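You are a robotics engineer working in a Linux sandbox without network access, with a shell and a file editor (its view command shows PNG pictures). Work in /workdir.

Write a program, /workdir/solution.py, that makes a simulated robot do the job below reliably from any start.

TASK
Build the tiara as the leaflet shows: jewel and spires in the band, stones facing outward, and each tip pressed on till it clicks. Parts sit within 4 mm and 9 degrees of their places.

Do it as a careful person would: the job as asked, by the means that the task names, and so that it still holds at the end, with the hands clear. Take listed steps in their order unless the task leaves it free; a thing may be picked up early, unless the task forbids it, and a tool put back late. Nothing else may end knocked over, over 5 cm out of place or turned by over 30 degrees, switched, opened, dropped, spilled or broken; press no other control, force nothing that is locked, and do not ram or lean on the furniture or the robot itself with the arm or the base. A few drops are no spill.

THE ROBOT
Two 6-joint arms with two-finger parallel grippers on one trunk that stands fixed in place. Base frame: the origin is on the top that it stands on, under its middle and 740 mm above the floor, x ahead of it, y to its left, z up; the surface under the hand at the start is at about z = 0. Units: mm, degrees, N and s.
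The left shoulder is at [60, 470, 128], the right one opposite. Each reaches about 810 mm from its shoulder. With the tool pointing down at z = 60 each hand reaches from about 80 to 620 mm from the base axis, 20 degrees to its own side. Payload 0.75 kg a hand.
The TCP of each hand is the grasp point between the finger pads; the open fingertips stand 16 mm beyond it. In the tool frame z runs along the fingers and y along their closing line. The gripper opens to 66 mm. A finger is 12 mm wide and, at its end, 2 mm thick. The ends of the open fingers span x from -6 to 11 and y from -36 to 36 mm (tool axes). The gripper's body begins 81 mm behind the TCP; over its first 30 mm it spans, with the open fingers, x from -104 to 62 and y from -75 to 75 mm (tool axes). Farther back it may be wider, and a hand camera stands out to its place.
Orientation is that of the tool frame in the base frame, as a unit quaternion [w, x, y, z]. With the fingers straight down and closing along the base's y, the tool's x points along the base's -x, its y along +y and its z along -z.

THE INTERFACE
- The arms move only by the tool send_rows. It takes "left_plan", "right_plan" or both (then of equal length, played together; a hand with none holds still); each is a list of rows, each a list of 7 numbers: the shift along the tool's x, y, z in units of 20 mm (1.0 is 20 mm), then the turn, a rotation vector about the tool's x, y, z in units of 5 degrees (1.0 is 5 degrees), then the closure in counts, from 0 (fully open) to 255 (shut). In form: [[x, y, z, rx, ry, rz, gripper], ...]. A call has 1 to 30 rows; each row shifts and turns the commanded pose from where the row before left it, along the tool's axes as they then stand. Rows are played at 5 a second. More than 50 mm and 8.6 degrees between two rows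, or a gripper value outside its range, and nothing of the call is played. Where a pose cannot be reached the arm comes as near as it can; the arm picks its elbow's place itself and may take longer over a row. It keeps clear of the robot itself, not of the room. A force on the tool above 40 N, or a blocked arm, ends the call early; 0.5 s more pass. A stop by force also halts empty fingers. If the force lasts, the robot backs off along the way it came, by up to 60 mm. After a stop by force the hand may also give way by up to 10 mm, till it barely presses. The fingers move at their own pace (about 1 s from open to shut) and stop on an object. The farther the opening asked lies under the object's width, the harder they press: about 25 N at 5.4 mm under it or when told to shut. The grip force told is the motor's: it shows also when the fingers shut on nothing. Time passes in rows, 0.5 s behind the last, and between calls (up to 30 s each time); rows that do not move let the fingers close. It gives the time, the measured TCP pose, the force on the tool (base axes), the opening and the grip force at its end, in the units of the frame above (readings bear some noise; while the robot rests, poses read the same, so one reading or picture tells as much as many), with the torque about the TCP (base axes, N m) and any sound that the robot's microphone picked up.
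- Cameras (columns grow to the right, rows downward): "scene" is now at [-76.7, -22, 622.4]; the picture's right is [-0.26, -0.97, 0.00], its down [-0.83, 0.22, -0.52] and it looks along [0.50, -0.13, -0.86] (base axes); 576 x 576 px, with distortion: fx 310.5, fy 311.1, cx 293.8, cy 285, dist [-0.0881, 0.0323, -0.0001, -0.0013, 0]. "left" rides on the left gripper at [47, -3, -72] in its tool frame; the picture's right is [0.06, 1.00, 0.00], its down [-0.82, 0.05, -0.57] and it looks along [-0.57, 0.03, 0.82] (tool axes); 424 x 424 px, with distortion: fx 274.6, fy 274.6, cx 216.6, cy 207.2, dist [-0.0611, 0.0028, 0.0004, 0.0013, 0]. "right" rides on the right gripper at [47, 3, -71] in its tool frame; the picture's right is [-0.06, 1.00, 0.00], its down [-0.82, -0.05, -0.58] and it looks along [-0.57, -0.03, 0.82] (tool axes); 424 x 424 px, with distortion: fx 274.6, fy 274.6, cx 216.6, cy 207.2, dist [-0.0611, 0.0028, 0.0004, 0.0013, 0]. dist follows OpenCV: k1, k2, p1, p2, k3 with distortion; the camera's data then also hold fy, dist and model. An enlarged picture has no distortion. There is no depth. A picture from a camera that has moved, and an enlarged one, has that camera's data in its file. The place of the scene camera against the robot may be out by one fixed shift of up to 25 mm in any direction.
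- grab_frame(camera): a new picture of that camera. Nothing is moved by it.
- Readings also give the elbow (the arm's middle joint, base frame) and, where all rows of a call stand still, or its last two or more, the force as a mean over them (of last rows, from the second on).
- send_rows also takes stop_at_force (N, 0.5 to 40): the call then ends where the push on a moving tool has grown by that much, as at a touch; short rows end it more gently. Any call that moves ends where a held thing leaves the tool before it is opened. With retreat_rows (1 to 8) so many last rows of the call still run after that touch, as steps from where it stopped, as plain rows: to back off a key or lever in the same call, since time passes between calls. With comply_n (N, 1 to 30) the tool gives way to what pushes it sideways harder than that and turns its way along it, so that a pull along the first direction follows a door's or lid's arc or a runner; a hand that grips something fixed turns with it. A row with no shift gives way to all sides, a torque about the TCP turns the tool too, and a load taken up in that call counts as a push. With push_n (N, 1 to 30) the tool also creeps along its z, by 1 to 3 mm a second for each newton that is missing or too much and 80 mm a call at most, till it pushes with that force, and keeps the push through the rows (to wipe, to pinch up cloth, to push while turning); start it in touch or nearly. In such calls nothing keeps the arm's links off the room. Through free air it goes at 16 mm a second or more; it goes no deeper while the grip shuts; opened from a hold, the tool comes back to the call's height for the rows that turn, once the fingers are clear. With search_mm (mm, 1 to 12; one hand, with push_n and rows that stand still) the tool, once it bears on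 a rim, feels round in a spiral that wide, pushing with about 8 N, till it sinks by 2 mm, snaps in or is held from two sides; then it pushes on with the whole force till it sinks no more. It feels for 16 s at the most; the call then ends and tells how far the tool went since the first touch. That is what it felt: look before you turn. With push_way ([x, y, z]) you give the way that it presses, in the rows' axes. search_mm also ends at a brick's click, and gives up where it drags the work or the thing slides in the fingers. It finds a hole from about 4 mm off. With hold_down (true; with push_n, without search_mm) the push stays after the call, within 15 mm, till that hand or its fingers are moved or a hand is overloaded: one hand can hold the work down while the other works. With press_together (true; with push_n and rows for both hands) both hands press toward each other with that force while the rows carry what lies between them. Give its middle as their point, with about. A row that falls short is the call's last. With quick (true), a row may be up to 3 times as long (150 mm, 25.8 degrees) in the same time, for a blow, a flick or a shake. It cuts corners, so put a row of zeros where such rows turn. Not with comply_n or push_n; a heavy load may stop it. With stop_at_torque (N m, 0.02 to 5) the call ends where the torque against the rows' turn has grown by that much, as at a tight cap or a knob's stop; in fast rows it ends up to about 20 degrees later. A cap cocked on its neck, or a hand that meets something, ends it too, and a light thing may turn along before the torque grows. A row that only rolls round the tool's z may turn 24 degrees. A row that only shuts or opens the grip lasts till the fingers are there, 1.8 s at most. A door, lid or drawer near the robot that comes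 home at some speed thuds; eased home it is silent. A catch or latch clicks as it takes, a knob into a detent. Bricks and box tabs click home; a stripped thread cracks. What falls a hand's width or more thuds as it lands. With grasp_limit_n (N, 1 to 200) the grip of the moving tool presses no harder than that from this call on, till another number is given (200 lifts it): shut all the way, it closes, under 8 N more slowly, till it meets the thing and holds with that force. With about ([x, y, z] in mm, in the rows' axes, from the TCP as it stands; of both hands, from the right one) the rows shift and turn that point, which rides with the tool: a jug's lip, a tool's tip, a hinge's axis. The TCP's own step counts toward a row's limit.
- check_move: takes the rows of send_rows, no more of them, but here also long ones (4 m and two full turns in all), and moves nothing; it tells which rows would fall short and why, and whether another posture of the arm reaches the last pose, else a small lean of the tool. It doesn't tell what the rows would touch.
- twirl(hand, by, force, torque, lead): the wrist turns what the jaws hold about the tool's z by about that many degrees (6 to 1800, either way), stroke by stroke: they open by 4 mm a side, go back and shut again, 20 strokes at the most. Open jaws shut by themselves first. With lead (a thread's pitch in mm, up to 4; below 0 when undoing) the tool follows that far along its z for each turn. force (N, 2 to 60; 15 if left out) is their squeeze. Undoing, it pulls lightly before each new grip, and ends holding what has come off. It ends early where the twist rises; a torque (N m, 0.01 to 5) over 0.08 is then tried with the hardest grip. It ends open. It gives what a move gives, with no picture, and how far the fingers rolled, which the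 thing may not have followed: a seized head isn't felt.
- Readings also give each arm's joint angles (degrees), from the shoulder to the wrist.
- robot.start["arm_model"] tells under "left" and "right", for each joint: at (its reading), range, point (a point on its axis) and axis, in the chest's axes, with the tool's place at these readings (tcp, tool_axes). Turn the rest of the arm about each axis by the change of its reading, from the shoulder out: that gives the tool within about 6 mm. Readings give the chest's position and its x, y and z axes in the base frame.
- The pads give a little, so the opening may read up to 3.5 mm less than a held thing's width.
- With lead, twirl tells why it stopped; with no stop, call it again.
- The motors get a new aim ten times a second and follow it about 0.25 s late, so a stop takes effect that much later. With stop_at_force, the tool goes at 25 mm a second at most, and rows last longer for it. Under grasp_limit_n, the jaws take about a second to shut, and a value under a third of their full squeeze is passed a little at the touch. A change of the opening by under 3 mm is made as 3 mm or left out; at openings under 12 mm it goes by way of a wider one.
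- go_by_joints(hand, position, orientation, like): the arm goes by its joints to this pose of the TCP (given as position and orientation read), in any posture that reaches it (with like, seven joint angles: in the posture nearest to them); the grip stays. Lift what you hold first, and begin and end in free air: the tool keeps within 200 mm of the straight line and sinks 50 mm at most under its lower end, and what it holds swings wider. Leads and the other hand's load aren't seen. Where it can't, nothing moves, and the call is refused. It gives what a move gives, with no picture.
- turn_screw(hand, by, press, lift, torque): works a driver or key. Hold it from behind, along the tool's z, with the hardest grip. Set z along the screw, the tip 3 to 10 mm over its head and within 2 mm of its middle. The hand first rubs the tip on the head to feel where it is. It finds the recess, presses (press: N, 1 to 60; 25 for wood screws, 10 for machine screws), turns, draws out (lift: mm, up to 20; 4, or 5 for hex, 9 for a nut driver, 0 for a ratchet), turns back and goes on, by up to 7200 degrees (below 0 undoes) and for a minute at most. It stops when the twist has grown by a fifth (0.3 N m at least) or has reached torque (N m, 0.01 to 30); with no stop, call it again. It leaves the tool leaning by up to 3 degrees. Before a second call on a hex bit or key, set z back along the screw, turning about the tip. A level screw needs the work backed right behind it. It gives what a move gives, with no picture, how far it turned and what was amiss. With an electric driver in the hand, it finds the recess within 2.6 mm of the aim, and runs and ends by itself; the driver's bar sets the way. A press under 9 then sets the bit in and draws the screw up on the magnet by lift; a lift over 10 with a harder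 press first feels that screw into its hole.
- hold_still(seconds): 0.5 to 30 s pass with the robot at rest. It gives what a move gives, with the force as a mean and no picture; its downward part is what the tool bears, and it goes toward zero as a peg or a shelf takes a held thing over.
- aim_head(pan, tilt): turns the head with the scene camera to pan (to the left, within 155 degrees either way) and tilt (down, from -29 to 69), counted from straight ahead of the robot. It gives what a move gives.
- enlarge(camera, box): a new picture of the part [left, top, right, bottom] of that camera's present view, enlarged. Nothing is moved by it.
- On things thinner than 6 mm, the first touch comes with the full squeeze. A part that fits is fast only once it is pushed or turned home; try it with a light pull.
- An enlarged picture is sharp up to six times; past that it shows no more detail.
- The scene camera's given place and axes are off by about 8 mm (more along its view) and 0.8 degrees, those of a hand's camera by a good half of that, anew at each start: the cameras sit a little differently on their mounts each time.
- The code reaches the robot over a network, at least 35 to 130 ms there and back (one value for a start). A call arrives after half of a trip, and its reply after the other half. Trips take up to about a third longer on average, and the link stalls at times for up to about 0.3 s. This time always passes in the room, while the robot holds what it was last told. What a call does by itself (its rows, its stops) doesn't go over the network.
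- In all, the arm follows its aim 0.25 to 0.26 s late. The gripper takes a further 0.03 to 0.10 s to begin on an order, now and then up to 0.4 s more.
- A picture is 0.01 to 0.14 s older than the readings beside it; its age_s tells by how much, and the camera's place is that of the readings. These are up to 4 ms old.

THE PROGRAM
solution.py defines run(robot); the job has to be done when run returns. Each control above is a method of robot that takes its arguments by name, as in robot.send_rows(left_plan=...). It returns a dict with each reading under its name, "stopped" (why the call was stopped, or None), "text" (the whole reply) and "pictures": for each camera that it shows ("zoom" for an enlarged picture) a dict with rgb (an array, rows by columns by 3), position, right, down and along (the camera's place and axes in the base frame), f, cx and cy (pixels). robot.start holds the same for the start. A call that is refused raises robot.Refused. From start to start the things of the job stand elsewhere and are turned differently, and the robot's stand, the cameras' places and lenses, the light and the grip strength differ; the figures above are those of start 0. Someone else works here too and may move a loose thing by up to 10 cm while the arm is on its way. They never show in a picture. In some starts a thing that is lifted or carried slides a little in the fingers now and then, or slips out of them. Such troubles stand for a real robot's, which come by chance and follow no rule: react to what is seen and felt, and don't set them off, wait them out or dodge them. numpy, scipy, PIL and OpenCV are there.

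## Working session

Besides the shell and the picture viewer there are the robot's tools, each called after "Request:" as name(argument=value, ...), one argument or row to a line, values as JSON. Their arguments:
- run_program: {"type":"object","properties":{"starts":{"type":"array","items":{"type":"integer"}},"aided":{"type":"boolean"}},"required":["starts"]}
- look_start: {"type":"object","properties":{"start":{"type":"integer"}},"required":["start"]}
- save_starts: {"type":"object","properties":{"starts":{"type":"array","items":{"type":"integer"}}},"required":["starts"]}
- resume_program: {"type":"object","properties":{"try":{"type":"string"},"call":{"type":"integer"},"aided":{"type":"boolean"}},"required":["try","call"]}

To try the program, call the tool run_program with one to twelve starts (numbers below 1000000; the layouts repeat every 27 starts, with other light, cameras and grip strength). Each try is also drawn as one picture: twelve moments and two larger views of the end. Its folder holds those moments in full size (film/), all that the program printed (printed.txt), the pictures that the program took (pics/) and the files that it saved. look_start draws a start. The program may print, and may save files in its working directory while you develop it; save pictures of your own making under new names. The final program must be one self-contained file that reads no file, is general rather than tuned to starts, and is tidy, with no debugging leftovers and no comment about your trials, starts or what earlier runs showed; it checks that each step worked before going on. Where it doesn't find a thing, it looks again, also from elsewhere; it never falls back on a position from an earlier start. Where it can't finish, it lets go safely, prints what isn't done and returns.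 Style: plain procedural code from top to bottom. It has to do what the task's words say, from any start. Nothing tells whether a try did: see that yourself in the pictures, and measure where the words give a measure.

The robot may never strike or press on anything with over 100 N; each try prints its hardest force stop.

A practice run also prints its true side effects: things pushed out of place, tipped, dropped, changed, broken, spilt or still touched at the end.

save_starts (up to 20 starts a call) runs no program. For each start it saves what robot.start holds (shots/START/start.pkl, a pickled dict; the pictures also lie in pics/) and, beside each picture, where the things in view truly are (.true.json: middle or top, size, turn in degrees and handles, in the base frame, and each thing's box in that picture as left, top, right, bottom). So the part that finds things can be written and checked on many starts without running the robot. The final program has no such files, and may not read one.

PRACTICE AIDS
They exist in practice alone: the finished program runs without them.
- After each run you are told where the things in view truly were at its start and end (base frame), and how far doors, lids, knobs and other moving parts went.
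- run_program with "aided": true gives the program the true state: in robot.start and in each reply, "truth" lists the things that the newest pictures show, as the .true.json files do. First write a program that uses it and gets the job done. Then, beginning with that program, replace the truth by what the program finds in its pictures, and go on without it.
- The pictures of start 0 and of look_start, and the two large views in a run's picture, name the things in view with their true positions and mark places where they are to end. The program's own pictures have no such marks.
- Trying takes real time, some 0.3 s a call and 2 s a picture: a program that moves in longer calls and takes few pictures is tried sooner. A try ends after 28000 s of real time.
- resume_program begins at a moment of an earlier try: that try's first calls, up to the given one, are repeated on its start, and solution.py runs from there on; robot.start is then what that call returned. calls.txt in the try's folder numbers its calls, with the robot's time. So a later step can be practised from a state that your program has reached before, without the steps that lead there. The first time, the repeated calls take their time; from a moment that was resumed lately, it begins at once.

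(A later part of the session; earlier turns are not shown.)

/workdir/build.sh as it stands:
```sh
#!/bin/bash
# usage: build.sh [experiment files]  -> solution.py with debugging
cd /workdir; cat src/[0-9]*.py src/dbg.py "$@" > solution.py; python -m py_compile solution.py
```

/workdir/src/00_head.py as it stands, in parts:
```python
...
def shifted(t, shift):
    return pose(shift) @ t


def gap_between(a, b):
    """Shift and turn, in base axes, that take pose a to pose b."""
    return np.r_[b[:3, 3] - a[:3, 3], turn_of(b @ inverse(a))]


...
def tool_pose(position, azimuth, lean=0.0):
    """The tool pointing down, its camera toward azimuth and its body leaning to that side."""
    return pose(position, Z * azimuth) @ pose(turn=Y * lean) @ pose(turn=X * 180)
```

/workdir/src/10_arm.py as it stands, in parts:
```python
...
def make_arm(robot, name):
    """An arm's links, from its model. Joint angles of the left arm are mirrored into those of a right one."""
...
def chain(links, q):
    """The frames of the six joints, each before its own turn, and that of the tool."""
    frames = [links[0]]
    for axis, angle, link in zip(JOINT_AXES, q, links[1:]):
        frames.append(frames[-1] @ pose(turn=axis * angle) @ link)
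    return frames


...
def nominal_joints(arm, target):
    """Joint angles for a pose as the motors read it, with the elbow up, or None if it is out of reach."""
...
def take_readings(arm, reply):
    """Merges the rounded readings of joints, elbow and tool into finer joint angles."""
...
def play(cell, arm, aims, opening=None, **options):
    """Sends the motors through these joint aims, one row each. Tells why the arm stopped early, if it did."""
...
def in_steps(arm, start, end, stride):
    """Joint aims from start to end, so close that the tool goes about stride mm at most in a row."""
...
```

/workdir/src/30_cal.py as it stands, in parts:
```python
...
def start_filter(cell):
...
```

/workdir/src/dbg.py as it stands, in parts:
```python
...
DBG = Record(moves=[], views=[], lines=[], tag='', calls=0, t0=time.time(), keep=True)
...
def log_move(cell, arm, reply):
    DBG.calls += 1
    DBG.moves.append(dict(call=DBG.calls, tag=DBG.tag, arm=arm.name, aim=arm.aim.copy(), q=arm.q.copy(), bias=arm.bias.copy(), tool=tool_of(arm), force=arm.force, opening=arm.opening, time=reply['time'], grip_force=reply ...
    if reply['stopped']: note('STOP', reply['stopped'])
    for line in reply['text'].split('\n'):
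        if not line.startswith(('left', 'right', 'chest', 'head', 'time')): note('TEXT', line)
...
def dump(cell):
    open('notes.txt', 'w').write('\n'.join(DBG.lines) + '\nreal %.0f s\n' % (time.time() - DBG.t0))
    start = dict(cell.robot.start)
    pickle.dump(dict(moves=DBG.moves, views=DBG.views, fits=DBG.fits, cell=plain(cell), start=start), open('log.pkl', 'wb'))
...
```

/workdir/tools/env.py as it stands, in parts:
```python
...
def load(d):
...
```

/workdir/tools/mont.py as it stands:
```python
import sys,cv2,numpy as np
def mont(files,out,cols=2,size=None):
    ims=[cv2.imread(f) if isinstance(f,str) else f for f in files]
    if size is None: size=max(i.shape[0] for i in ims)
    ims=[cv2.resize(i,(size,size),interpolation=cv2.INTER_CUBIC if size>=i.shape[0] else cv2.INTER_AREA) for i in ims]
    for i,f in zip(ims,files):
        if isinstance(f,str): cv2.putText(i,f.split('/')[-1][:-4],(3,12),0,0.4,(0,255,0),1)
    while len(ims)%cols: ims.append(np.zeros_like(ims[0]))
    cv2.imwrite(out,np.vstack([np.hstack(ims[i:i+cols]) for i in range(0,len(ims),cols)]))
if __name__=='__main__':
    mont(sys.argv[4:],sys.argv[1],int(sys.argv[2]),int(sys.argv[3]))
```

View /workdir/v/s.png

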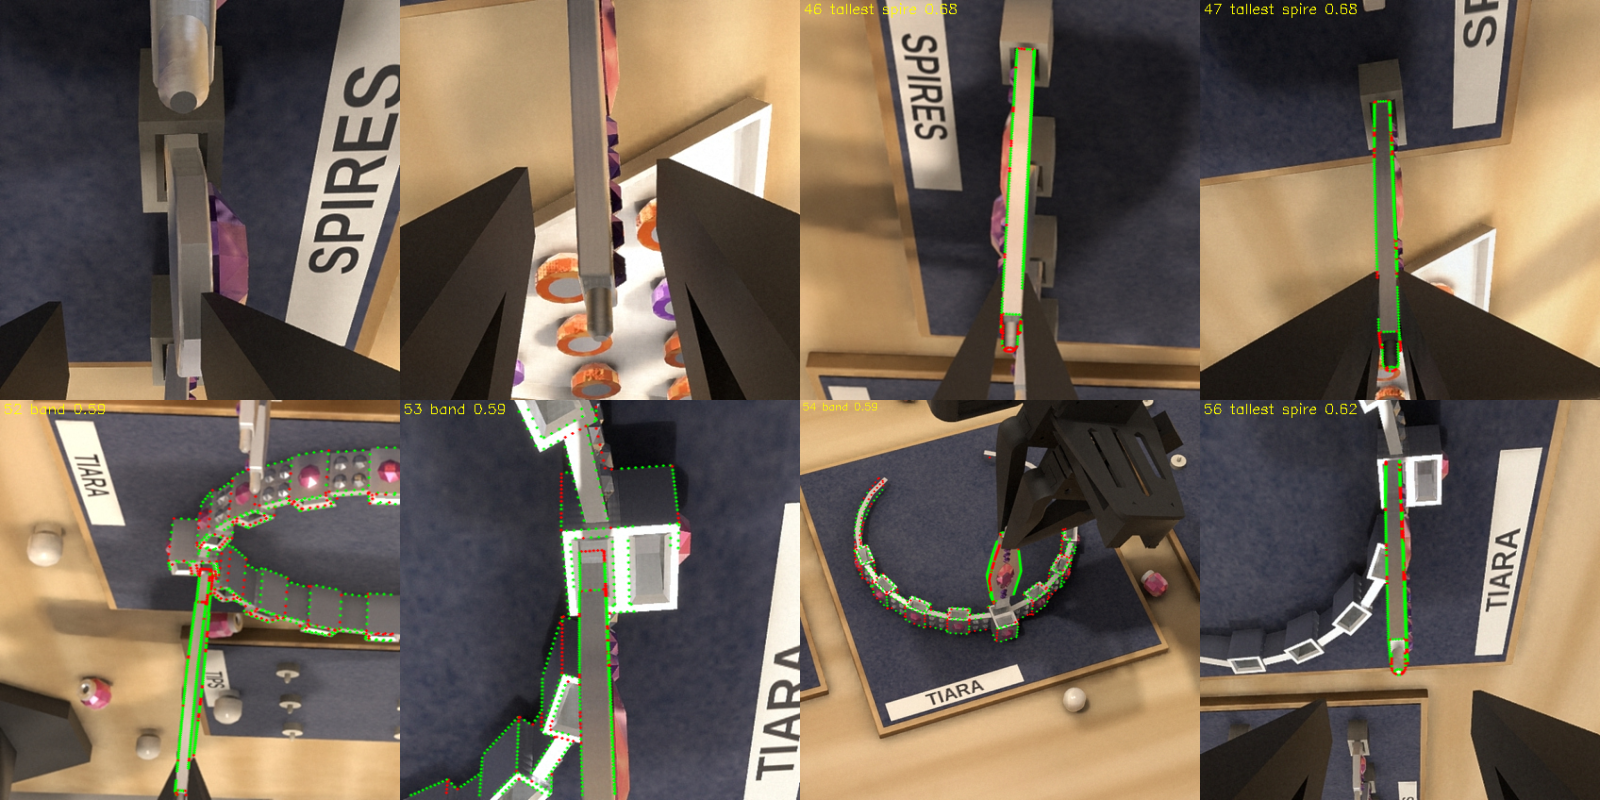

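```bash
cd /workdir && cat > e6.py <<'E'
def run(robot):
    cell = Record(robot=robot, parts=[])
    cell.left, cell.right = cell.arms = [make_arm(robot, 'left'), make_arm(robot, 'right')]
    start_filter(cell)
    try: body(cell)
    finally: dump(cell)
def body(cell):
    R = cell.right
    for name, T0 in (('flat', tool_pose((300, -150, 220), -100, 40)), ('vert', tool_pose((300, -220, 220), -100, 0))):
        for mode in ('one', 'five', 'rest', 'force', 'joints', 'tiny'):
            DBG.tag = 'go'; play(cell, R, in_steps(R, R.aim, nominal_joints(R, shifted(T0, Z * 30)), 30)); play(cell, R, in_steps(R, R.aim, nominal_joints(R, T0), 5) + [nominal_joints(R, T0)] * 3)
            DBG.tag = name + ' ' + mode
            for i in range(1, 15):
                T = shifted(T0, -Z * i * (0.2 if mode == 'tiny' else 1.5)); q = nominal_joints(R, T)
                if mode in ('one', 'tiny'): play(cell, R, [q])
                if mode == 'five': play(cell, R, list(np.linspace(R.aim, q, 6)[1:]))
                if mode == 'rest': play(cell, R, [q] * 5)
                if mode == 'force': play(cell, R, [q], stop_at_force=30)
                if mode == 'joints':
                    reply = cell.robot.go_by_joints(hand='right', position=T[:3, 3].tolist(), orientation=np.roll(Rotation.from_matrix(T[:3, :3]).as_quat(), 1).tolist())
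                    take_readings(R, reply); R.aim = q; log_move(cell, R, reply)
E
./build.sh e6.py
```

```text
(no output)
```

Request:
run_program(
  starts=[17],
  aided=true,
)

```text
start 17: the program ran to its end; ended at 227 s after 192 calls; force stops 0; side effects: none; picture: runs/011_start17/film.png
truly, at the start (base frame, mm): tiara band middle [319.0, -165.0, 17.0], turned -90.0 degrees; front jewel middle [286.0, 74.0, 29.0], turned -91.0 degrees; shortest spire middle [287.0, -20.0, 33.0], turned -91.0 degrees; short spire middle [355.0, -21.0, 38.0], turned -91.0 degrees; medium spire middle [357.0, 73.0, 42.0], turned -91.0 degrees; tall spire middle [425.0, 71.0, 47.0], turned -91.0 degrees; tallest spire middle [292.0, 121.0, 53.0], turned -91.0 degrees; tall spire middle [426.0, 118.0, 47.0], turned -91.0 degrees; medium spire middle [356.0, 26.0, 42.0], turned -91.0 degrees; short spire middle [288.0, 27.0, 38.0], turned -91.0 degrees; shortest spire middle [358.0, 120.0, 33.0], turned -91.0 degrees; crystal tip middle [427.0, -273.0, 9.0], turned 66.0 degrees; pearl tip middle [199.0, -480.0, 8.0], turned 107.0 degrees; crystal tip middle [439.0, -492.0, 7.0], turned -146.0 degrees; pearl tip middle [397.0, -444.0, 16.0], turned 67.0 degrees; crystal tip middle [474.0, -168.0, 7.0], turned 45.0 degrees
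truly, at the end (base frame, mm): tiara band middle [319.0, -165.0, 17.0], turned -90.0 degrees; front jewel middle [286.0, 74.0, 29.0], turned -91.0 degrees; shortest spire middle [287.0, -20.0, 33.0], turned -91.0 degrees; short spire middle [355.0, -21.0, 38.0], turned -91.0 degrees; medium spire middle [357.0, 73.0, 42.0], turned -91.0 degrees; tall spire middle [425.0, 71.0, 47.0], turned -91.0 degrees; tallest spire middle [292.0, 121.0, 53.0], turned -91.0 degrees; tall spire middle [426.0, 118.0, 47.0], turned -91.0 degrees; medium spire middle [356.0, 26.0, 42.0], turned -91.0 degrees; short spire middle [288.0, 27.0, 38.0], turned -91.0 degrees; shortest spire middle [358.0, 120.0, 33.0], turned -91.0 degrees; crystal tip middle [427.0, -273.0, 9.0], turned 66.0 degrees; pearl tip middle [199.0, -480.0, 8.0], turned 107.0 degrees; crystal tip middle [439.0, -492.0, 7.0], turned -146.0 degrees; crystal tip middle [474.0, -168.0, 7.0], turned 45.0 degrees; pearl tip middle [189.0, -191.0, 8.0], turned 48.0 degrees
```

```bash
cd /workdir && export OMP_NUM_THREADS=1 && cat > t8.py <<'E'
exec(open('tools/env.py').read())
cell,V,M=load(sorted(glob.glob('runs/*_start17'))[-1]); R=cell.right
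for tag in dict.fromkeys(m['tag'] for m in M):
    if tag=='go': continue
    ms=[m for m in M if m['tag']==tag]
    e=np.array([m['q']-m['aim'] for m in ms]); c=np.array([gap_between(chain(R.links,m['aim'])[-1],chain(R.links,m['q'])[-1]) for m in ms])
    print(tag,'q4 %.0f'%ms[0]['q'][4],'dt %.1f'%np.diff([m['time'] for m in ms]).mean(),'mean',e.mean(0),'sd',e.std(0),'cart sd',c.std(0),'corr35 %.2f'%np.corrcoef(e[:,3],e[:,5])[0,1])
    if tag in('flat one','flat joints'): print(e.T); print(c.T)
E
python t8.py| sed 's/  */ /g'; head -5 $(ls -d runs/*_start17|tail -1)/notes.txt | cut -c1-200
```

```text
flat one q4 50 dt 0.8 mean [ 0.19 0.06 -0.43 -1.08 0.24 0.3 ] sd [0.09 0.08 0.13 0.07 0.1 0.14] cart sd [0.31 0.54 0.56 0.05 0.06 0.07] corr35 -0.78
[[ 0.28 0.3 0.26 0.25 0.3 0.31 0.19 0.18 0.16 0.13 0.11 0.12 0.07 0.04]
 [ 0.14 0.08 0.19 0.17 0.11 0.12 0.04 -0.02 0.07 0.02 -0.04 -0.05 -0.01 0.03]
 [-0.6 -0.59 -0.69 -0.54 -0.34 -0.36 -0.4 -0.29 -0.4 -0.22 -0.35 -0.44 -0.34 -0.47]
 [-1.16 -1.17 -1.13 -1.17 -1.1 -1.03 -1.08 -1.14 -0.97 -1.03 -0.99 -1.05 -0.99 -1.05]
 [ 0.24 0.36 0.38 0.15 0.15 0.01 0.17 0.22 0.26 0.2 0.32 0.32 0.27 0.32]
 [ 0.52 0.52 0.43 0.54 0.25 0.26 0.17 0.29 0.21 0.22 0.25 0.37 0.09 0.12]]
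[[ 1.03 0.49 1. 1.37 0.35 0.71 0.94 0.52 0.69 0.57 0.53 0.84 0.95 1.44]
 [ 0.41 0.24 0.52 0.27 0.02 0.42 -0.32 -0.83 -0.28 -0.97 -0.8 -0.63 -0.88 -0.76]
 [ 1.31 1.41 1.42 0.81 -0.12 0.23 0.78 0.32 0.59 -0.31 0.92 1.53 0.76 1.15]
 [-0.59 -0.63 -0.62 -0.61 -0.69 -0.57 -0.61 -0.69 -0.59 -0.68 -0.58 -0.53 -0.59 -0.6 ]
 [-0.6 -0.56 -0.57 -0.59 -0.62 -0.68 -0.73 -0.63 -0.55 -0.53 -0.54 -0.57 -0.64 -0.69]
 [ 0.24 0.33 0.37 0.17 0.43 0.35 0.4 0.35 0.38 0.32 0.34 0.27 0.4 0.4 ]]
flat five q4 50 dt 1.6 mean [-0.06 -0.3 -0.23 -1.06 0.46 0.22] sd [0.08 0.12 0.05 0.06 0.15 0.09] cart sd [0.28 0.54 0.73 0.04 0.07 0.08] corr35 -0.81
flat rest q4 50 dt 1.6 mean [-0.18 -0.45 -0.1 -1.02 0.59 0.12] sd [0.04 0.05 0.08 0.05 0.09 0.13] cart sd [0.39 0.26 0.45 0.04 0.06 0.12] corr35 -0.80
flat force q4 50 dt 0.8 mean [-0.33 -0.63 -0.03 -1. 0.7 0.05] sd [0.03 0.11 0.09 0.07 0.07 0.14] cart sd [0.49 0.32 0.45 0.05 0.07 0.12] corr35 -0.88
flat joints q4 49 dt 0.8 mean [-0.22 0.21 0.09 -0.3 0.26 0.16] sd [0.04 0.03 0.07 0.06 0.04 0.11] cart sd [0.3 0.26 0.24 0.03 0.07 0.06] corr35 -0.33
[[-0.31 -0.3 -0.24 -0.21 -0.23 -0.21 -0.22 -0.22 -0.21 -0.2 -0.2 -0.18 -0.18 -0.15]
 [ 0.19 0.18 0.23 0.25 0.22 0.15 0.25 0.19 0.18 0.21 0.22 0.15 0.23 0.24]
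 [ 0.14 0.14 0.03 0.08 0.13 0.17 -0.05 0.09 0.08 0.1 0.01 0.2 0.05 0.02]
 [-0.34 -0.31 -0.31 -0.26 -0.2 -0.24 -0.28 -0.23 -0.28 -0.31 -0.37 -0.25 -0.4 -0.35]
 [ 0.2 0.25 0.32 0.25 0.23 0.22 0.34 0.31 0.3 0.25 0.3 0.22 0.2 0.25]
 [-0.08 0.12 0.33 0.14 0.05 0.16 0.27 0.09 0.21 0.22 0.25 0.07 0.29 0.12]]
[[ 1.38 1.06 0.93 0.77 0.66 0.42 0.95 0.47 0.48 0.6 0.79 0.13 0.89 0.6 ]
 [-2.35 -2.29 -1.77 -1.58 -1.7 -1.84 -1.45 -1.74 -1.76 -1.75 -1.66 -1.85 -1.66 -1.38]
 [-2.99 -2.98 -2.58 -2.95 -2.98 -2.77 -2.17 -2.63 -2.53 -2.8 -2.46 -3.03 -2.72 -2.53]
 [-0.58 -0.55 -0.51 -0.51 -0.48 -0.47 -0.46 -0.49 -0.49 -0.52 -0.53 -0.51 -0.53 -0.52]
 [ 0.12 0.3 0.42 0.35 0.33 0.34 0.38 0.34 0.36 0.35 0.31 0.31 0.29 0.23]
 [-0.07 -0.19 -0.26 -0.13 -0.1 -0.15 -0.19 -0.07 -0.14 -0.16 -0.13 -0.05 -0.19 -0.02]]
flat tiny q4 50 dt 0.8 mean [-0.1 0.3 0.24 -0.27 0.2 0.13] sd [0.01 0.05 0.06 0.05 0.07 0.04] cart sd [0.17 0.14 0.44 0.03 0.09 0.03] corr35 -0.59
vert one q4 88 dt 0.8 mean [-0.11 0.55 -0.11 0.19 0.22 -0.37] sd [0.01 0.08 0.1 0.01 0.07 0. ] cart sd [0.24 0.28 0.36 0.05 0.05 0.01] corr35 -0.28
vert five q4 88 dt 1.6 mean [-0.03 0.64 -0.11 0.09 0.22 -0.27] sd [0.01 0.07 0.09 0.01 0.08 0. ] cart sd [0.22 0.18 0.72 0.07 0.07 0.01] corr35 0.21
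vert rest q4 88 dt 1.6 mean [-0.05 0.71 -0.05 0.11 0.15 -0.27] sd [0.02 0.06 0.08 0.02 0.07 0. ] cart sd [0.24 0.27 0.49 0.05 0.04 0.02] corr35 0.28
vert force q4 88 dt 0.8 mean [-0.06 0.76 -0.14 0.13 0.19 -0.27] sd [0.01 0.08 0.07 0.01 0.04 0. ] cart sd [0.26 0.29 0.36 0.05 0.05 0.01] corr35 -0.34
vert joints q4 88 dt 0.8 mean [-0.07 0.76 -0.08 0.12 0.26 -0.27] sd [0.01 0.09 0.06 0.01 0.07 0. ] cart sd [0.29 0.28 0.61 0.07 0.06 0.01] corr35 0.03
vert tiny q4 88 dt 0.8 mean [-0.04 0.83 0.02 0.1 0.22 -0.27] sd [0.01 0.03 0.05 0.02 0.05 0. ] cart sd [0.12 0.12 0.37 0.04 0.06 0.01] corr35 0.13

real 91 s
```

```bash
cd /workdir && export OMP_NUM_THREADS=1 && cat > t8.py <<'E'
exec(open('tools/env.py').read())
cell,V,M=load(sorted(glob.glob('runs/*_start17'))[-1]); R=cell.right
for j in (1,2,4):
  print('joint',j)
  for tag in dict.fromkeys(m['tag'] for m in M):
    if not tag.startswith('vert'): continue
    ms=[m for m in M if m['tag']==tag]
    e=np.array([m['q']-m['aim'] for m in ms])
    print('%-12s'%tag,'%.2f'%(ms[1]['aim'][j]-ms[0]['aim'][j]),' '.join('%3d'%x for x in np.round(e[:,j]*100)))
for tag in ('vert one','vert five','vert rest','vert joints','vert tiny','flat tiny'):
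    ms=[m for m in M if m['tag']==tag]
    print(tag,'dz',np.diff([chain(R.links,m['q'])[-1][2,3] for m in ms]))
E
python t8.py
```

```text
joint 1
vert one     0.01  64  65  63  62  59  60  58  54  54  51  48  45  44  40
vert five    0.01  74  73  73  70  68  66  67  66  62  59  57  58  54  52
vert rest    0.01  81  80  78  75  75  74  71  69  73  70  68  64  62  60
vert force   0.01  88  86  86  84  82  81  77  76  74  71  68  66  64  61
vert joints  0.01  89  86  84  85  82  81  77  75  73  71  68  65  63  61
vert tiny    0.00  88  88  88  84  83  81  81  82  81  81  80  80  80  79
joint 2
vert one     0.27 -23 -17 -15 -11 -10 -24 -21 -21 -14   6 -11  -3  -7  10
vert five    0.27  -6 -19  -8 -10 -10   1   0  -8  -7 -13 -22 -33 -18  -4
vert rest    0.27 -11 -18 -12  -9   4  -8   3  11  -8  -3   8 -11  -1 -14
vert force   0.27 -11 -14 -28 -25 -21 -15 -17 -20  -9 -12  -5  -3  -7  -6
vert joints  0.27   5 -10  -8  -5 -19 -16  -8 -11 -20  -6  -5  -4  -4  -6
vert tiny    0.04   8   7   4   6   4   1  -1  -4  -5  -7   3   3   0   7
joint 4
vert one     -0.28  28  24  24  19  22  30  38  20  24  13  20  24  17  11
vert five    -0.28  12  23  17  15  28  25  11  26  17  17  32  40  22  17
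vert rest    -0.28  14  24  14  10  10  13  11  -4  18  17  13  22  23  21
vert force   -0.28  19  15  22  22  22  20  19  27  14  16  16  22  11  16
vert joints  -0.28  20  18  28  11  34  32  22  22  29  25  31  36  30  20
vert tiny    -0.04  25  19  23  22  19  19  25  28  24  29  11  16  20  25
vert one dz [-1.84 -1.52 -1.66 -1.36 -0.86 -1.51 -1.27 -1.83 -2.34 -0.5  -1.72 -1.23 -2.14]
vert five dz [-0.78 -2.07 -1.24 -1.39 -1.92 -1.51 -0.99 -1.35 -1.01 -0.89 -0.96 -2.12 -2.07]
vert rest dz [-1.1  -1.7  -1.47 -2.22 -0.79 -1.84 -1.81 -0.77 -1.6  -1.9  -0.33 -1.87 -0.68]
vert joints dz [-0.57 -1.51 -1.65 -0.62 -1.6  -1.68 -1.19 -0.9  -2.17 -1.31 -1.4  -1.39 -1.28]
vert tiny dz [-0.17 -0.09 -0.   -0.02  0.04 -0.1  -0.08 -0.1  -0.1  -0.64 -0.19 -0.08 -0.51]
flat tiny dz [-1.17 -0.13 -0.94 -0.27 -0.09 -0.21 -0.22 -0.15 -0.07 -0.08 -0.18 -0.17 -0.09]
```

```bash
cd /workdir; ls; cat build.sh; wc -l src/*.py e5.py tools/*.py
```

```text
__pycache__
build.sh
cal1.py
cal2.py
cal3.py
cal_0.pkl
cal_10.pkl
cal_17.pkl
dyn.py
e2.py
e3.py
e4.py
e4b.py
e5.py
e6.py
exp_base.py
kin.py
o1.txt
o2.txt
pics
runs
shots
solution.py
src
start0
t1.py
t2.py
t3.py
t4.py
t5.py
t6.py
t7.py
t8.py
tools
v
#!/bin/bash
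# usage: build.sh [experiment files]  -> solution.py with debugging
cd /workdir; cat src/[0-9]*.py src/dbg.py "$@" > solution.py; python -m py_compile solution.py
   87 src/00_head.py
   60 src/05_shapes.py
   65 src/06_parts.py
  153 src/10_arm.py
   70 src/20_cam.py
  153 src/30_cal.py
  128 src/40_fit.py
  101 src/50_room.py
  130 src/60_move.py
   70 src/70_setup.py
   29 src/dbg.py
   71 e5.py
   90 tools/env.py
   23 tools/lg.py
   11 tools/mont.py
 1241 total
```

```bash
cd /workdir; cat src/00_head.py src/05_shapes.py src/06_parts.py
```

```text
"""Builds the tiara: jewel and spires go into the band, then the tips are pressed on.

Poses are 4x4 matrices in the base frame; lengths are in mm and angles in degrees.
"""
from types import SimpleNamespace as Record

import cv2
import numpy as np
from scipy.ndimage import gaussian_filter1d
from scipy.spatial import ConvexHull
from scipy.spatial.transform import Rotation

X, Y, Z = np.eye(3)
RAD = np.pi / 180


class Trouble(Exception):
    """A step that can't be completed."""


# ---------------------------------------------------------------- geometry

def unit(v):
    v = np.asarray(v, float)
    return v / np.maximum(np.linalg.norm(v, axis=-1, keepdims=True), 1e-12)


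def heading(azimuth):
    return np.array([np.cos(azimuth * RAD), np.sin(azimuth * RAD), 0.0])


def azimuth_of(v):
    return np.arctan2(v[1], v[0]) / RAD


def wrap(angle):
    return (angle + 180) % 360 - 180


def pose(position=(0, 0, 0), turn=(0, 0, 0)):
    """The pose with this position and this rotation vector."""
    t = np.eye(4)
    t[:3, :3] = cv2.Rodrigues(np.asarray(turn, float) * RAD)[0]
    t[:3, 3] = position
    return t


def frame(position, x, z):
    """The pose with its z axis along z and its x axis as near to x as may be."""
    z = unit(z)
    y = unit(np.cross(z, x))
    t = np.eye(4)
    t[:3] = np.column_stack([np.cross(y, z), y, z, position])
    return t


def inverse(t):
    return np.linalg.inv(t)


def carry(t, points):
    return np.asarray(points, float) @ t[:3, :3].T + t[:3, 3]


def turn_of(t):
    return Rotation.from_matrix(t[:3, :3]).as_rotvec() / RAD


def shifted(t, shift):
    return pose(shift) @ t


def gap_between(a, b):
    """Shift and turn, in base axes, that take pose a to pose b."""
    return np.r_[b[:3, 3] - a[:3, 3], turn_of(b @ inverse(a))]


def nudged(t, step):
    """Pose t after a shift and a turn about its own origin, both in base axes."""
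    return pose(t[:3, 3] + step[:3], step[3:]) @ shifted(t, -t[:3, 3])


def tool_pose(position, azimuth, lean=0.0):
    """The tool pointing down, its camera toward azimuth and its body leaning to that side."""
    return pose(position, Z * azimuth) @ pose(turn=Y * lean) @ pose(turn=X * 180)


# ---------------------------------------------------------------- shapes
# A shape is a set of convex solids. It keeps their planes, points along their edges (to find it in
# pictures), each with the two faces that meet there, and points all over it (to keep clear of it).

def convex(corners):
    hull = ConvexHull(corners)
    planes = hull.equations[np.unique(hull.equations.round(4) + 0.0, axis=0, return_index=True)[1]]
    edges = [(*hull.points[np.delete(hull.simplices[i], k)], hull.equations[i, :3], hull.equations[j, :3])
             for i, others in enumerate(hull.neighbors) for k, j in enumerate(others)
             if i < j and hull.equations[i, :3] @ hull.equations[j, :3] < 0.9999]
    middle = (hull.min_bound + hull.max_bound) / 2
    return Record(planes=planes, edges=edges, middle=middle, radius=np.linalg.norm(hull.points - middle, axis=1).max())


def distance_to(solid, points):
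    """A lower bound of the distance; below zero inside the solid."""
    return (points @ solid.planes[:, :3].T + solid.planes[:, 3]).max(-1)


def shape(corner_sets, outlines=(), spacing=0.6):
    """The union of these solids, with outlines (corners, normal) drawn on its faces."""
    solids = [convex(corners) for corners in corner_sets]
    edges = [edge for solid in solids for edge in solid.edges]
    edges += [(a, b, normal, normal) for corners, normal in outlines for a, b in zip(corners, np.roll(corners, 1, 0))]
    starts, ends, first, second = np.array(edges).transpose(1, 0, 2)
    lengths = np.linalg.norm(ends - starts, axis=1)
    counts = np.maximum(np.round(lengths / spacing), 1).astype(int)
    edge = np.repeat(np.arange(len(edges)), counts)
    share = np.concatenate([(np.arange(count) + 0.5) / count for count in counts])
    points = starts[edge] + share[:, None] * (ends - starts)[edge]
    faces = np.stack([first, second], 1)[edge]
    bend = (first * second).sum(1)[edge]
    keep = np.ones(len(points), bool)
    for solid in solids:
        for side in (0, 1):
            beyond = points + 0.1 * faces[:, side] - 0.06 * unit(faces[:, 1 - side] - bend[:, None] * faces[:, side])
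            keep &= distance_to(solid, beyond) > 0
    low, high = points.min(0), points.max(0)
    cloud = points[np.unique(np.round(points / (4 * spacing)), axis=0, return_index=True)[1]]
    return Record(solids=solids, points=points[keep], tangents=unit(ends - starts)[edge][keep], faces=faces[keep],
                  crease=((bend < 0.6) | (bend > 0.9999))[keep], cloud=cloud, middle=(low + high) / 2,
                  half=(high - low) / 2)


def box(x, y, z):
    return np.array([(a, b, c) for a in x for b in y for c in z], float)


def rectangle(half_x, half_y, z):
    return np.array([(half_x, half_y, z), (-half_x, half_y, z), (-half_x, -half_y, z), (half_x, -half_y, z)], float)


def lathed(profile, facets=20):
    return np.array([radius * heading(360 * k / facets) + z * Z for radius, z in profile for k in range(facets)])


def plate(profile, half_thickness):
    return np.vstack([rectangle(half_thickness, half_width, z) for half_width, z in profile])


# ---------------------------------------------------------------- the kit and the hand
# The jewel and the spires have their origin under the tab and their stones toward x. A tip has its
# origin under the collar. The band has its origin under the ring's centre and its front toward x.

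SOCKET_TOP, SEAT, PIN = 17.1, 3.0, 6.0
SOCKETS = {k: pose(turn=Z * 22 * k) @ pose((72, 0, 0)) for k in range(-4, 5)} | {'front': pose((81.25, 0, 0))}
HEIGHTS = {'front jewel': 38.4, 'tallest spire': 87.2, 'tall spire': 74.7, 'medium spire': 64.5,
           'short spire': 55.6, 'shortest spire': 46.6, 'crystal tip': 17.0, 'pearl tip': 15.3}
SPIRES = ('tallest spire', 'tall spire', 'medium spire', 'short spire', 'shortest spire')
HOLDERS = [pose((-69.8 + 68 * row, 70 - 47 * column, 0), Z * 180)
           for row, columns in enumerate((4, 4, 2)) for column in range(columns)]
PEGS = [pose((x, y, 0)) for x in (-60, 0, 60) for y in (-50, 0, 50)]


def band_shape():
    def wall(angles, radius, height):
        return [[heading(angle) * r + Z * z for angle in pair for r in (radius - 1.85, radius + 1.85)
                 for z in (0, height)] for pair in zip(angles, angles[1:])]
    solids = [carry(socket, box((-4.65, 4.65), (-7.15, 7.15), (0, SOCKET_TOP))) for socket in SOCKETS.values()]
    solids += wall(np.arange(-88, 89, 22), 74.3, 15)
    solids += wall(np.linspace(90, 146, 5), 73.8, 9) + wall(np.linspace(-90, -146, 5), 73.8, 9)
    return shape(solids, [(carry(socket, rectangle(3.37, 5.85, SOCKET_TOP)), Z) for socket in SOCKETS.values()])


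def spire_shape(height):
    top = height - PIN
    outline = zip((6.85, 10.5, 7.6, 4.0), 13.8 + (top - 13.8) * np.array([0, 0.39, 0.72, 1]))
    return shape([plate(outline, 1.95), plate([(4.6, 0), (4.6, 14)], 1.95),
                  lathed([(1.55, top - 1), (1.55, height - 1), (0.95, height)], 12)])


def jewel_shape():
    stone = carry(pose((0, 0, 26), Y * 90), lathed([(9.9, 1.9), (5.5, 7)], 12))
    return shape([plate([(5.1, 13.6), (12.4, 20.9), (12.4, 31.1), (5.1, 38.4)], 2), stone,
                  plate([(4.6, 0), (4.6, 14)], 1.95)])


def tip_shape(profile):
    return shape([lathed([(5, 0), (5, 3)]), lathed(profile)], [(lathed([(2.8, 0)]), -Z)])


SHAPES = {name: spire_shape(HEIGHTS[name]) for name in SPIRES} | {
    'front jewel': jewel_shape(), 'band': band_shape(),
    'crystal tip': tip_shape([(4.5, 2.8), (6.95, 6), (6.95, 14), (2.5, 17)]),
    'pearl tip': tip_shape([(4.6, 2.8), (7, 5), (7, 11), (5.4, 14), (2.2, 15.3)]),
    'holder': shape([box((-5.5, 5.5), (-8.1, 8.1), (0, 14.1))], [(rectangle(2.4, 5.2, 14.1), Z)]),
    'peg': shape([lathed([(5.5, 0), (5.5, 4)]), lathed([(1.4, 3), (1.4, 9)], 8)])}

FINGER_END = np.array([3.55, 0, 15.5])
FINGER_SECTIONS = [[(-1.5, 0, 15.5), (8.6, 0, 15.5), (-1.5, 1.65, 15.5), (8.6, 1.65, 15.5)],
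                   [(-15.3, 4.1, -22), (15.8, 4.1, -22), (-18, 15.8, -22), (17, 15.8, -22)],
                   box((-28, 26), (6.5, 29), [-45]), box((-30, 32), (6.5, 31), [-78])]
FINGER_TIP = shape([np.vstack(FINGER_SECTIONS[:2])])
FINGER_ROOT = shape([np.vstack(FINGER_SECTIONS[1:])], spacing=2)
SIDE_CAMERA = [(x, y, z) for x, z in ((-100, -92), (-114, -118), (-55, -148), (-44, -118)) for y in (-27, 27)]
HAND = shape([box((-33, 29), (-81, 81), (-105, -74)), box((25, 67), (-16, 16), (-102, -69)), SIDE_CAMERA,
              box((-44, 44), (-44, 44), (-225, -100))], spacing=4)
FOREARM = shape([box((-33, 33), (-45, 45), (-33, 290))], spacing=6)
UPPER_ARM = shape([box((-30, 30), (-42, 42), (110, 330))], spacing=6)


def thing(name, at, form=None):
    return Record(name=name, pose=at, shape=form or SHAPES[name])
```

```bash
cd /workdir; cat src/10_arm.py src/20_cam.py
```

```text
# ---------------------------------------------------------------- arms

JOINT_AXES = (Z, Y, Y, Z, Y, Z)
JOINT_READINGS = [0, 1, 3, 4, 5, 6]
FRICTION = np.array([0.28, 0.62, 0.45, 0.10, 0.12, 0.35])
FULL_OPENING = 66.5


def picture_pose(picture):
    return frame(picture['position'], picture['right'], picture['along'])


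def make_arm(robot, name):
    """An arm's links, from its model. Joint angles of the left arm are mirrored into those of a right one."""
    start = robot.start
    model = start['arm_model'][name]
    sign = 1 if name == 'right' else -1
    mirror = np.array([sign, 1, 1, sign, 1, sign])
    q = np.array(model['at'])[JOINT_READINGS] * mirror
    point = np.array(model['point'])
    upper = pose(turn=-Y * q[1])[:3, :3] @ pose(turn=-Z * q[0])[:3, :3] @ (point[3] - point[1])
    links = [point[1] + np.round(start['chest position']), 0 * Z, upper * [1, 0, 1],
             Z * np.linalg.norm(point[5] - point[3]), 0 * Z, 0 * Z, Z * np.linalg.norm(model['tcp'] - point[5])]
    arm = Record(name=name, mirror=mirror, links=[pose(link) for link in links], q=q, grip=0, opening=FULL_OPENING,
                 bias=np.zeros(6), bias_variance=np.full(6, 0.5), load=None)
    arm.bent_links = list(arm.links)
    take_readings(arm, start)
    arm.aim = arm.q.copy()
    arm.given_mount = inverse(chain(arm.links, arm.q)[-1]) @ picture_pose(start['pictures'][name])
    arm.mount = arm.given_mount
    return arm


def chain(links, q):
    """The frames of the six joints, each before its own turn, and that of the tool."""
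    frames = [links[0]]
    for axis, angle, link in zip(JOINT_AXES, q, links[1:]):
        frames.append(frames[-1] @ pose(turn=axis * angle) @ link)
    return frames


def jacobian(frames, point):
    """How a point that rides on the tool shifts and turns with each degree of each joint."""
    axes = np.array([f[:3, :3] @ axis for f, axis in zip(frames, JOINT_AXES)])
    origins = np.array([f[:3, 3] for f in frames[:6]])
    return np.vstack([np.cross(axes, point - origins).T * RAD, axes.T])


def nominal_joints(arm, target):
    """Joint angles for a pose as the motors read it, with the elbow up, or None if it is out of reach."""
    upper, fore = arm.links[2][:3, 3], arm.links[3][2, 3]
    wrist = target[:3, 3] - target[:3, 2] * arm.links[6][2, 3] - arm.links[0][:3, 3]
    length, span = np.linalg.norm(upper), np.linalg.norm(wrist)
    if not 40 < span < length + fore - 1:
        return None
    rise = np.arctan2(np.hypot(wrist[0], wrist[1]), wrist[2])
    shoulder = rise - np.arccos((length ** 2 + span ** 2 - fore ** 2) / (2 * length * span))
    bend = np.pi - np.arccos((length ** 2 + fore ** 2 - span ** 2) / (2 * length * fore))
    offset = np.arctan2(upper[0], upper[2])
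    q = np.array([np.arctan2(wrist[1], wrist[0]), shoulder - offset, bend + offset]) / RAD
    r = (pose(turn=Z * q[0]) @ pose(turn=Y * (q[1] + q[2])))[:3, :3].T @ target[:3, :3]
    return np.r_[q, np.array([np.arctan2(r[1, 2], r[0, 2]), np.arccos(np.clip(r[2, 2], -1, 1)),
                              np.arctan2(r[2, 1], -r[2, 0])]) / RAD]


def joints_for(arm, target, near=None):
    """Joint readings at which the tool truly has this pose, or None."""
    q = nominal_joints(arm, target) if near is None else near
    if q is None:
        return None
    for _ in range(12):
        frames = chain(arm.bent_links, q)
        miss = gap_between(frames[-1], target)
        if np.abs(miss).max() < 0.02:
            return q
        step = np.linalg.lstsq(jacobian(frames, frames[-1][:3, 3]), miss, rcond=1e-4)[0]
        q = q + step / max(1, np.abs(step).max() / 15)
    return None


def tool_of(arm, q=None):
    return chain(arm.bent_links, arm.q if q is None else q)[-1]


def take_readings(arm, reply):
    """Merges the rounded readings of joints, elbow and tool into finer joint angles."""
    name = arm.name
    q = np.array(reply[name + '_joint angles'])[JOINT_READINGS] * arm.mirror
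    frames = chain(arm.links, q)
    tool, elbow = frames[-1][:3, 3], frames[2][:3, 3]
    rows = np.vstack([np.eye(6) / 0.035, jacobian(frames, tool)[:3] / 0.08,
                      jacobian(frames, elbow)[:3] * [1, 1, 0, 0, 0, 0] / 0.1])
    misses = np.r_[np.zeros(6), (reply[name + '_position'] - tool) / 0.08, (reply[name + '_elbow'] - elbow) / 0.1]
    arm.q = q + np.linalg.lstsq(rows, misses, rcond=None)[0]
    arm.opening = reply[name + '_width']
    arm.force = np.array(reply[name + '_force'])


def play(cell, arm, aims, opening=None, **options):
    """Sends the motors through these joint aims, one row each. Tells why the arm stopped early, if it did."""
    if opening is not None:
        arm.grip = int(np.clip(round(255 * (1 - opening / FULL_OPENING)), 0, 255))
    rows, last = [], chain(arm.links, arm.aim)[-1]
    for aim in aims:
        target = chain(arm.links, aim)[-1]
        step = inverse(last) @ target
        rows.append([*map(float, step[:3, 3] / 20), *map(float, turn_of(step) / 5), arm.grip])
        last = target
    for first in range(0, len(rows), 30):
        reply = cell.robot.send_rows(**{arm.name + '_plan': rows[first:first + 30]}, **options)
        for each in cell.arms:
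            take_readings(each, reply)
        arm.aim = aims[min(first + 30, len(rows)) - 1].copy()
        cell.reply = reply
        log_move(cell, arm, reply)  #DBG
        if reply['stopped']:
            arm.aim = arm.q.copy()
            return reply['stopped']
    return None


def in_steps(arm, start, end, stride):
    """Joint aims from start to end, so close that the tool goes about stride mm at most in a row."""
    frames = chain(arm.links, (start + end) / 2)
    change = jacobian(frames, frames[-1][:3, 3]) @ (end - start)
    turn = np.abs(end - start)
    count = max(np.linalg.norm(change[:3]) / stride, turn[:3].max() / stride * 8,
                (np.linalg.norm(change[3:]) + turn.max()) / 2 / min(6, stride / 2))
    return list(np.linspace(start, end, int(count) + 2)[1:])


def follow(cell, arm, path, stride=30, opening=None, rest=0):
    """Moves through these joint readings, leading each joint by what its friction will hold it back."""
    aims, last, here = [], arm.aim, arm.q
    way = np.zeros(6)
    for q in path:
        way = np.clip((q - here) / 0.06, -1, 1)
        aim = q - arm.bias + FRICTION * way
        aims += in_steps(arm, last, aim, stride)
        last, here = aim, q
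    before = arm.q
    stopped = play(cell, arm, aims + [last] * rest, opening)
    if stopped:
        return stopped
    moved = arm.q - before
    sliding = (np.abs(moved) > 0.08) & (np.abs(way) == 1) & ((moved * way > 0) | (len(path) > 1))
    arm.bias_variance = np.minimum(arm.bias_variance + 0.001 + (np.abs(moved).max() / 60) ** 2, 0.5)
    gain = sliding * arm.bias_variance / (arm.bias_variance + 0.015)
    arm.bias = arm.bias + gain * (arm.q - arm.aim + FRICTION * way - arm.bias)
    arm.bias_variance = arm.bias_variance * (1 - gain)
    return None


# ---------------------------------------------------------------- cameras

def project(view, points):
    p = carry(inverse(view.pose), points)
    return p[..., :2] / np.maximum(p[..., 2:], 1) * view.f + view.centre


def rays(view, pixels):
    flat = (np.asarray(pixels, float) - view.centre) / view.f
    return unit(np.concatenate([flat, np.ones_like(flat[..., :1])], -1) @ view.pose[:3, :3].T)


def on_level(view, pixels, z):
    """Where the lines of sight through these pixels meet the level plane at height z."""
    ray, eye = rays(view, pixels), view.pose[:3, 3]
    return eye + ray * (z - eye[2]) / np.minimum(ray[..., 2:], -1e-3)


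def sample(image, pixels):
    flat = np.asarray(pixels, np.float32).reshape(-1, 2)
    width = min(len(flat), 1024) or 1
    grid = np.vstack([flat, np.zeros((-len(flat) % width + width, 2), np.float32)]).reshape(-1, width, 2)
    values = cv2.remap(image, grid, None, cv2.INTER_LINEAR, borderMode=cv2.BORDER_REPLICATE)
    return values.reshape(-1, *image.shape[2:])[:len(flat)].reshape(np.shape(pixels)[:-1] + image.shape[2:])


def in_picture(view, pixels, margin=4):
    return ((pixels > margin) & (pixels < len(view.rgb) - 1 - margin)).all(-1)


def camera_pose(cell, arm, q=None):
    """Where the arm's camera truly is; with no arm, the scene camera."""
    return cell.scene_pose if arm is None else tool_of(arm, q) @ arm.mount


def look(cell, arm, point=None, span=0.0):
    """A picture without distortion: the whole view, or enlarged to span mm around a point."""
    name = arm.name if arm else 'scene'
    lens = cell.robot.start['pictures'][name]
    size = len(lens['rgb'])
    box = [0, 0, size, size]
    if point is not None:
        p = carry(inverse(camera_pose(cell, arm)), point)
        flat = p[:2] / max(p[2], 1)
        radius = min(flat @ flat, 1.5)
        middle = flat * (1 + lens['dist'][0] * radius + lens['dist'][1] * radius ** 2) * lens['f']
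        half = np.clip(span / 2 * lens['f'] / max(p[2], 1), size / 12, size / 2)
        middle = np.clip(middle + [lens['cx'], lens['cy']], half, size - half)
        box = [int(round(edge)) for edge in (*(middle - half), *(middle + half))]
    picture = cell.robot.enlarge(camera=name, box=box)['pictures']['zoom']
    view = Record(arm=arm, rgb=np.asarray(picture['rgb'], np.float32), f=picture['f'], q=None, gradients=None,
                  centre=np.array([picture['cx'], picture['cy']]))
    if arm:
        view.q = joints_for(Record(bent_links=arm.links), picture_pose(picture) @ inverse(arm.given_mount), arm.q)
        view.q = arm.q if view.q is None else view.q
    view.pose = camera_pose(cell, arm, view.q)
    view.limbs = [limb for each in cell.arms for limb in limbs(each) if each is not arm or limb.name == 'finger']
    log_view(cell, view)  #DBG
    return view


def hue_maps(view):
    """How much bluer than the table's wood each pixel is, and how bright against that wood."""
    rgb = cv2.GaussianBlur(view.rgb, (0, 0), 1.0) + 6
    blue, light = np.log(rgb[..., 2] / rgb[..., 0]), rgb.mean(2)
    bright = light > min(80, np.percentile(light, 90))
    wood = np.percentile(blue[bright], 10)
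    return blue - wood, light / np.median(light[bright & (blue <= wood + 0.1)])
```

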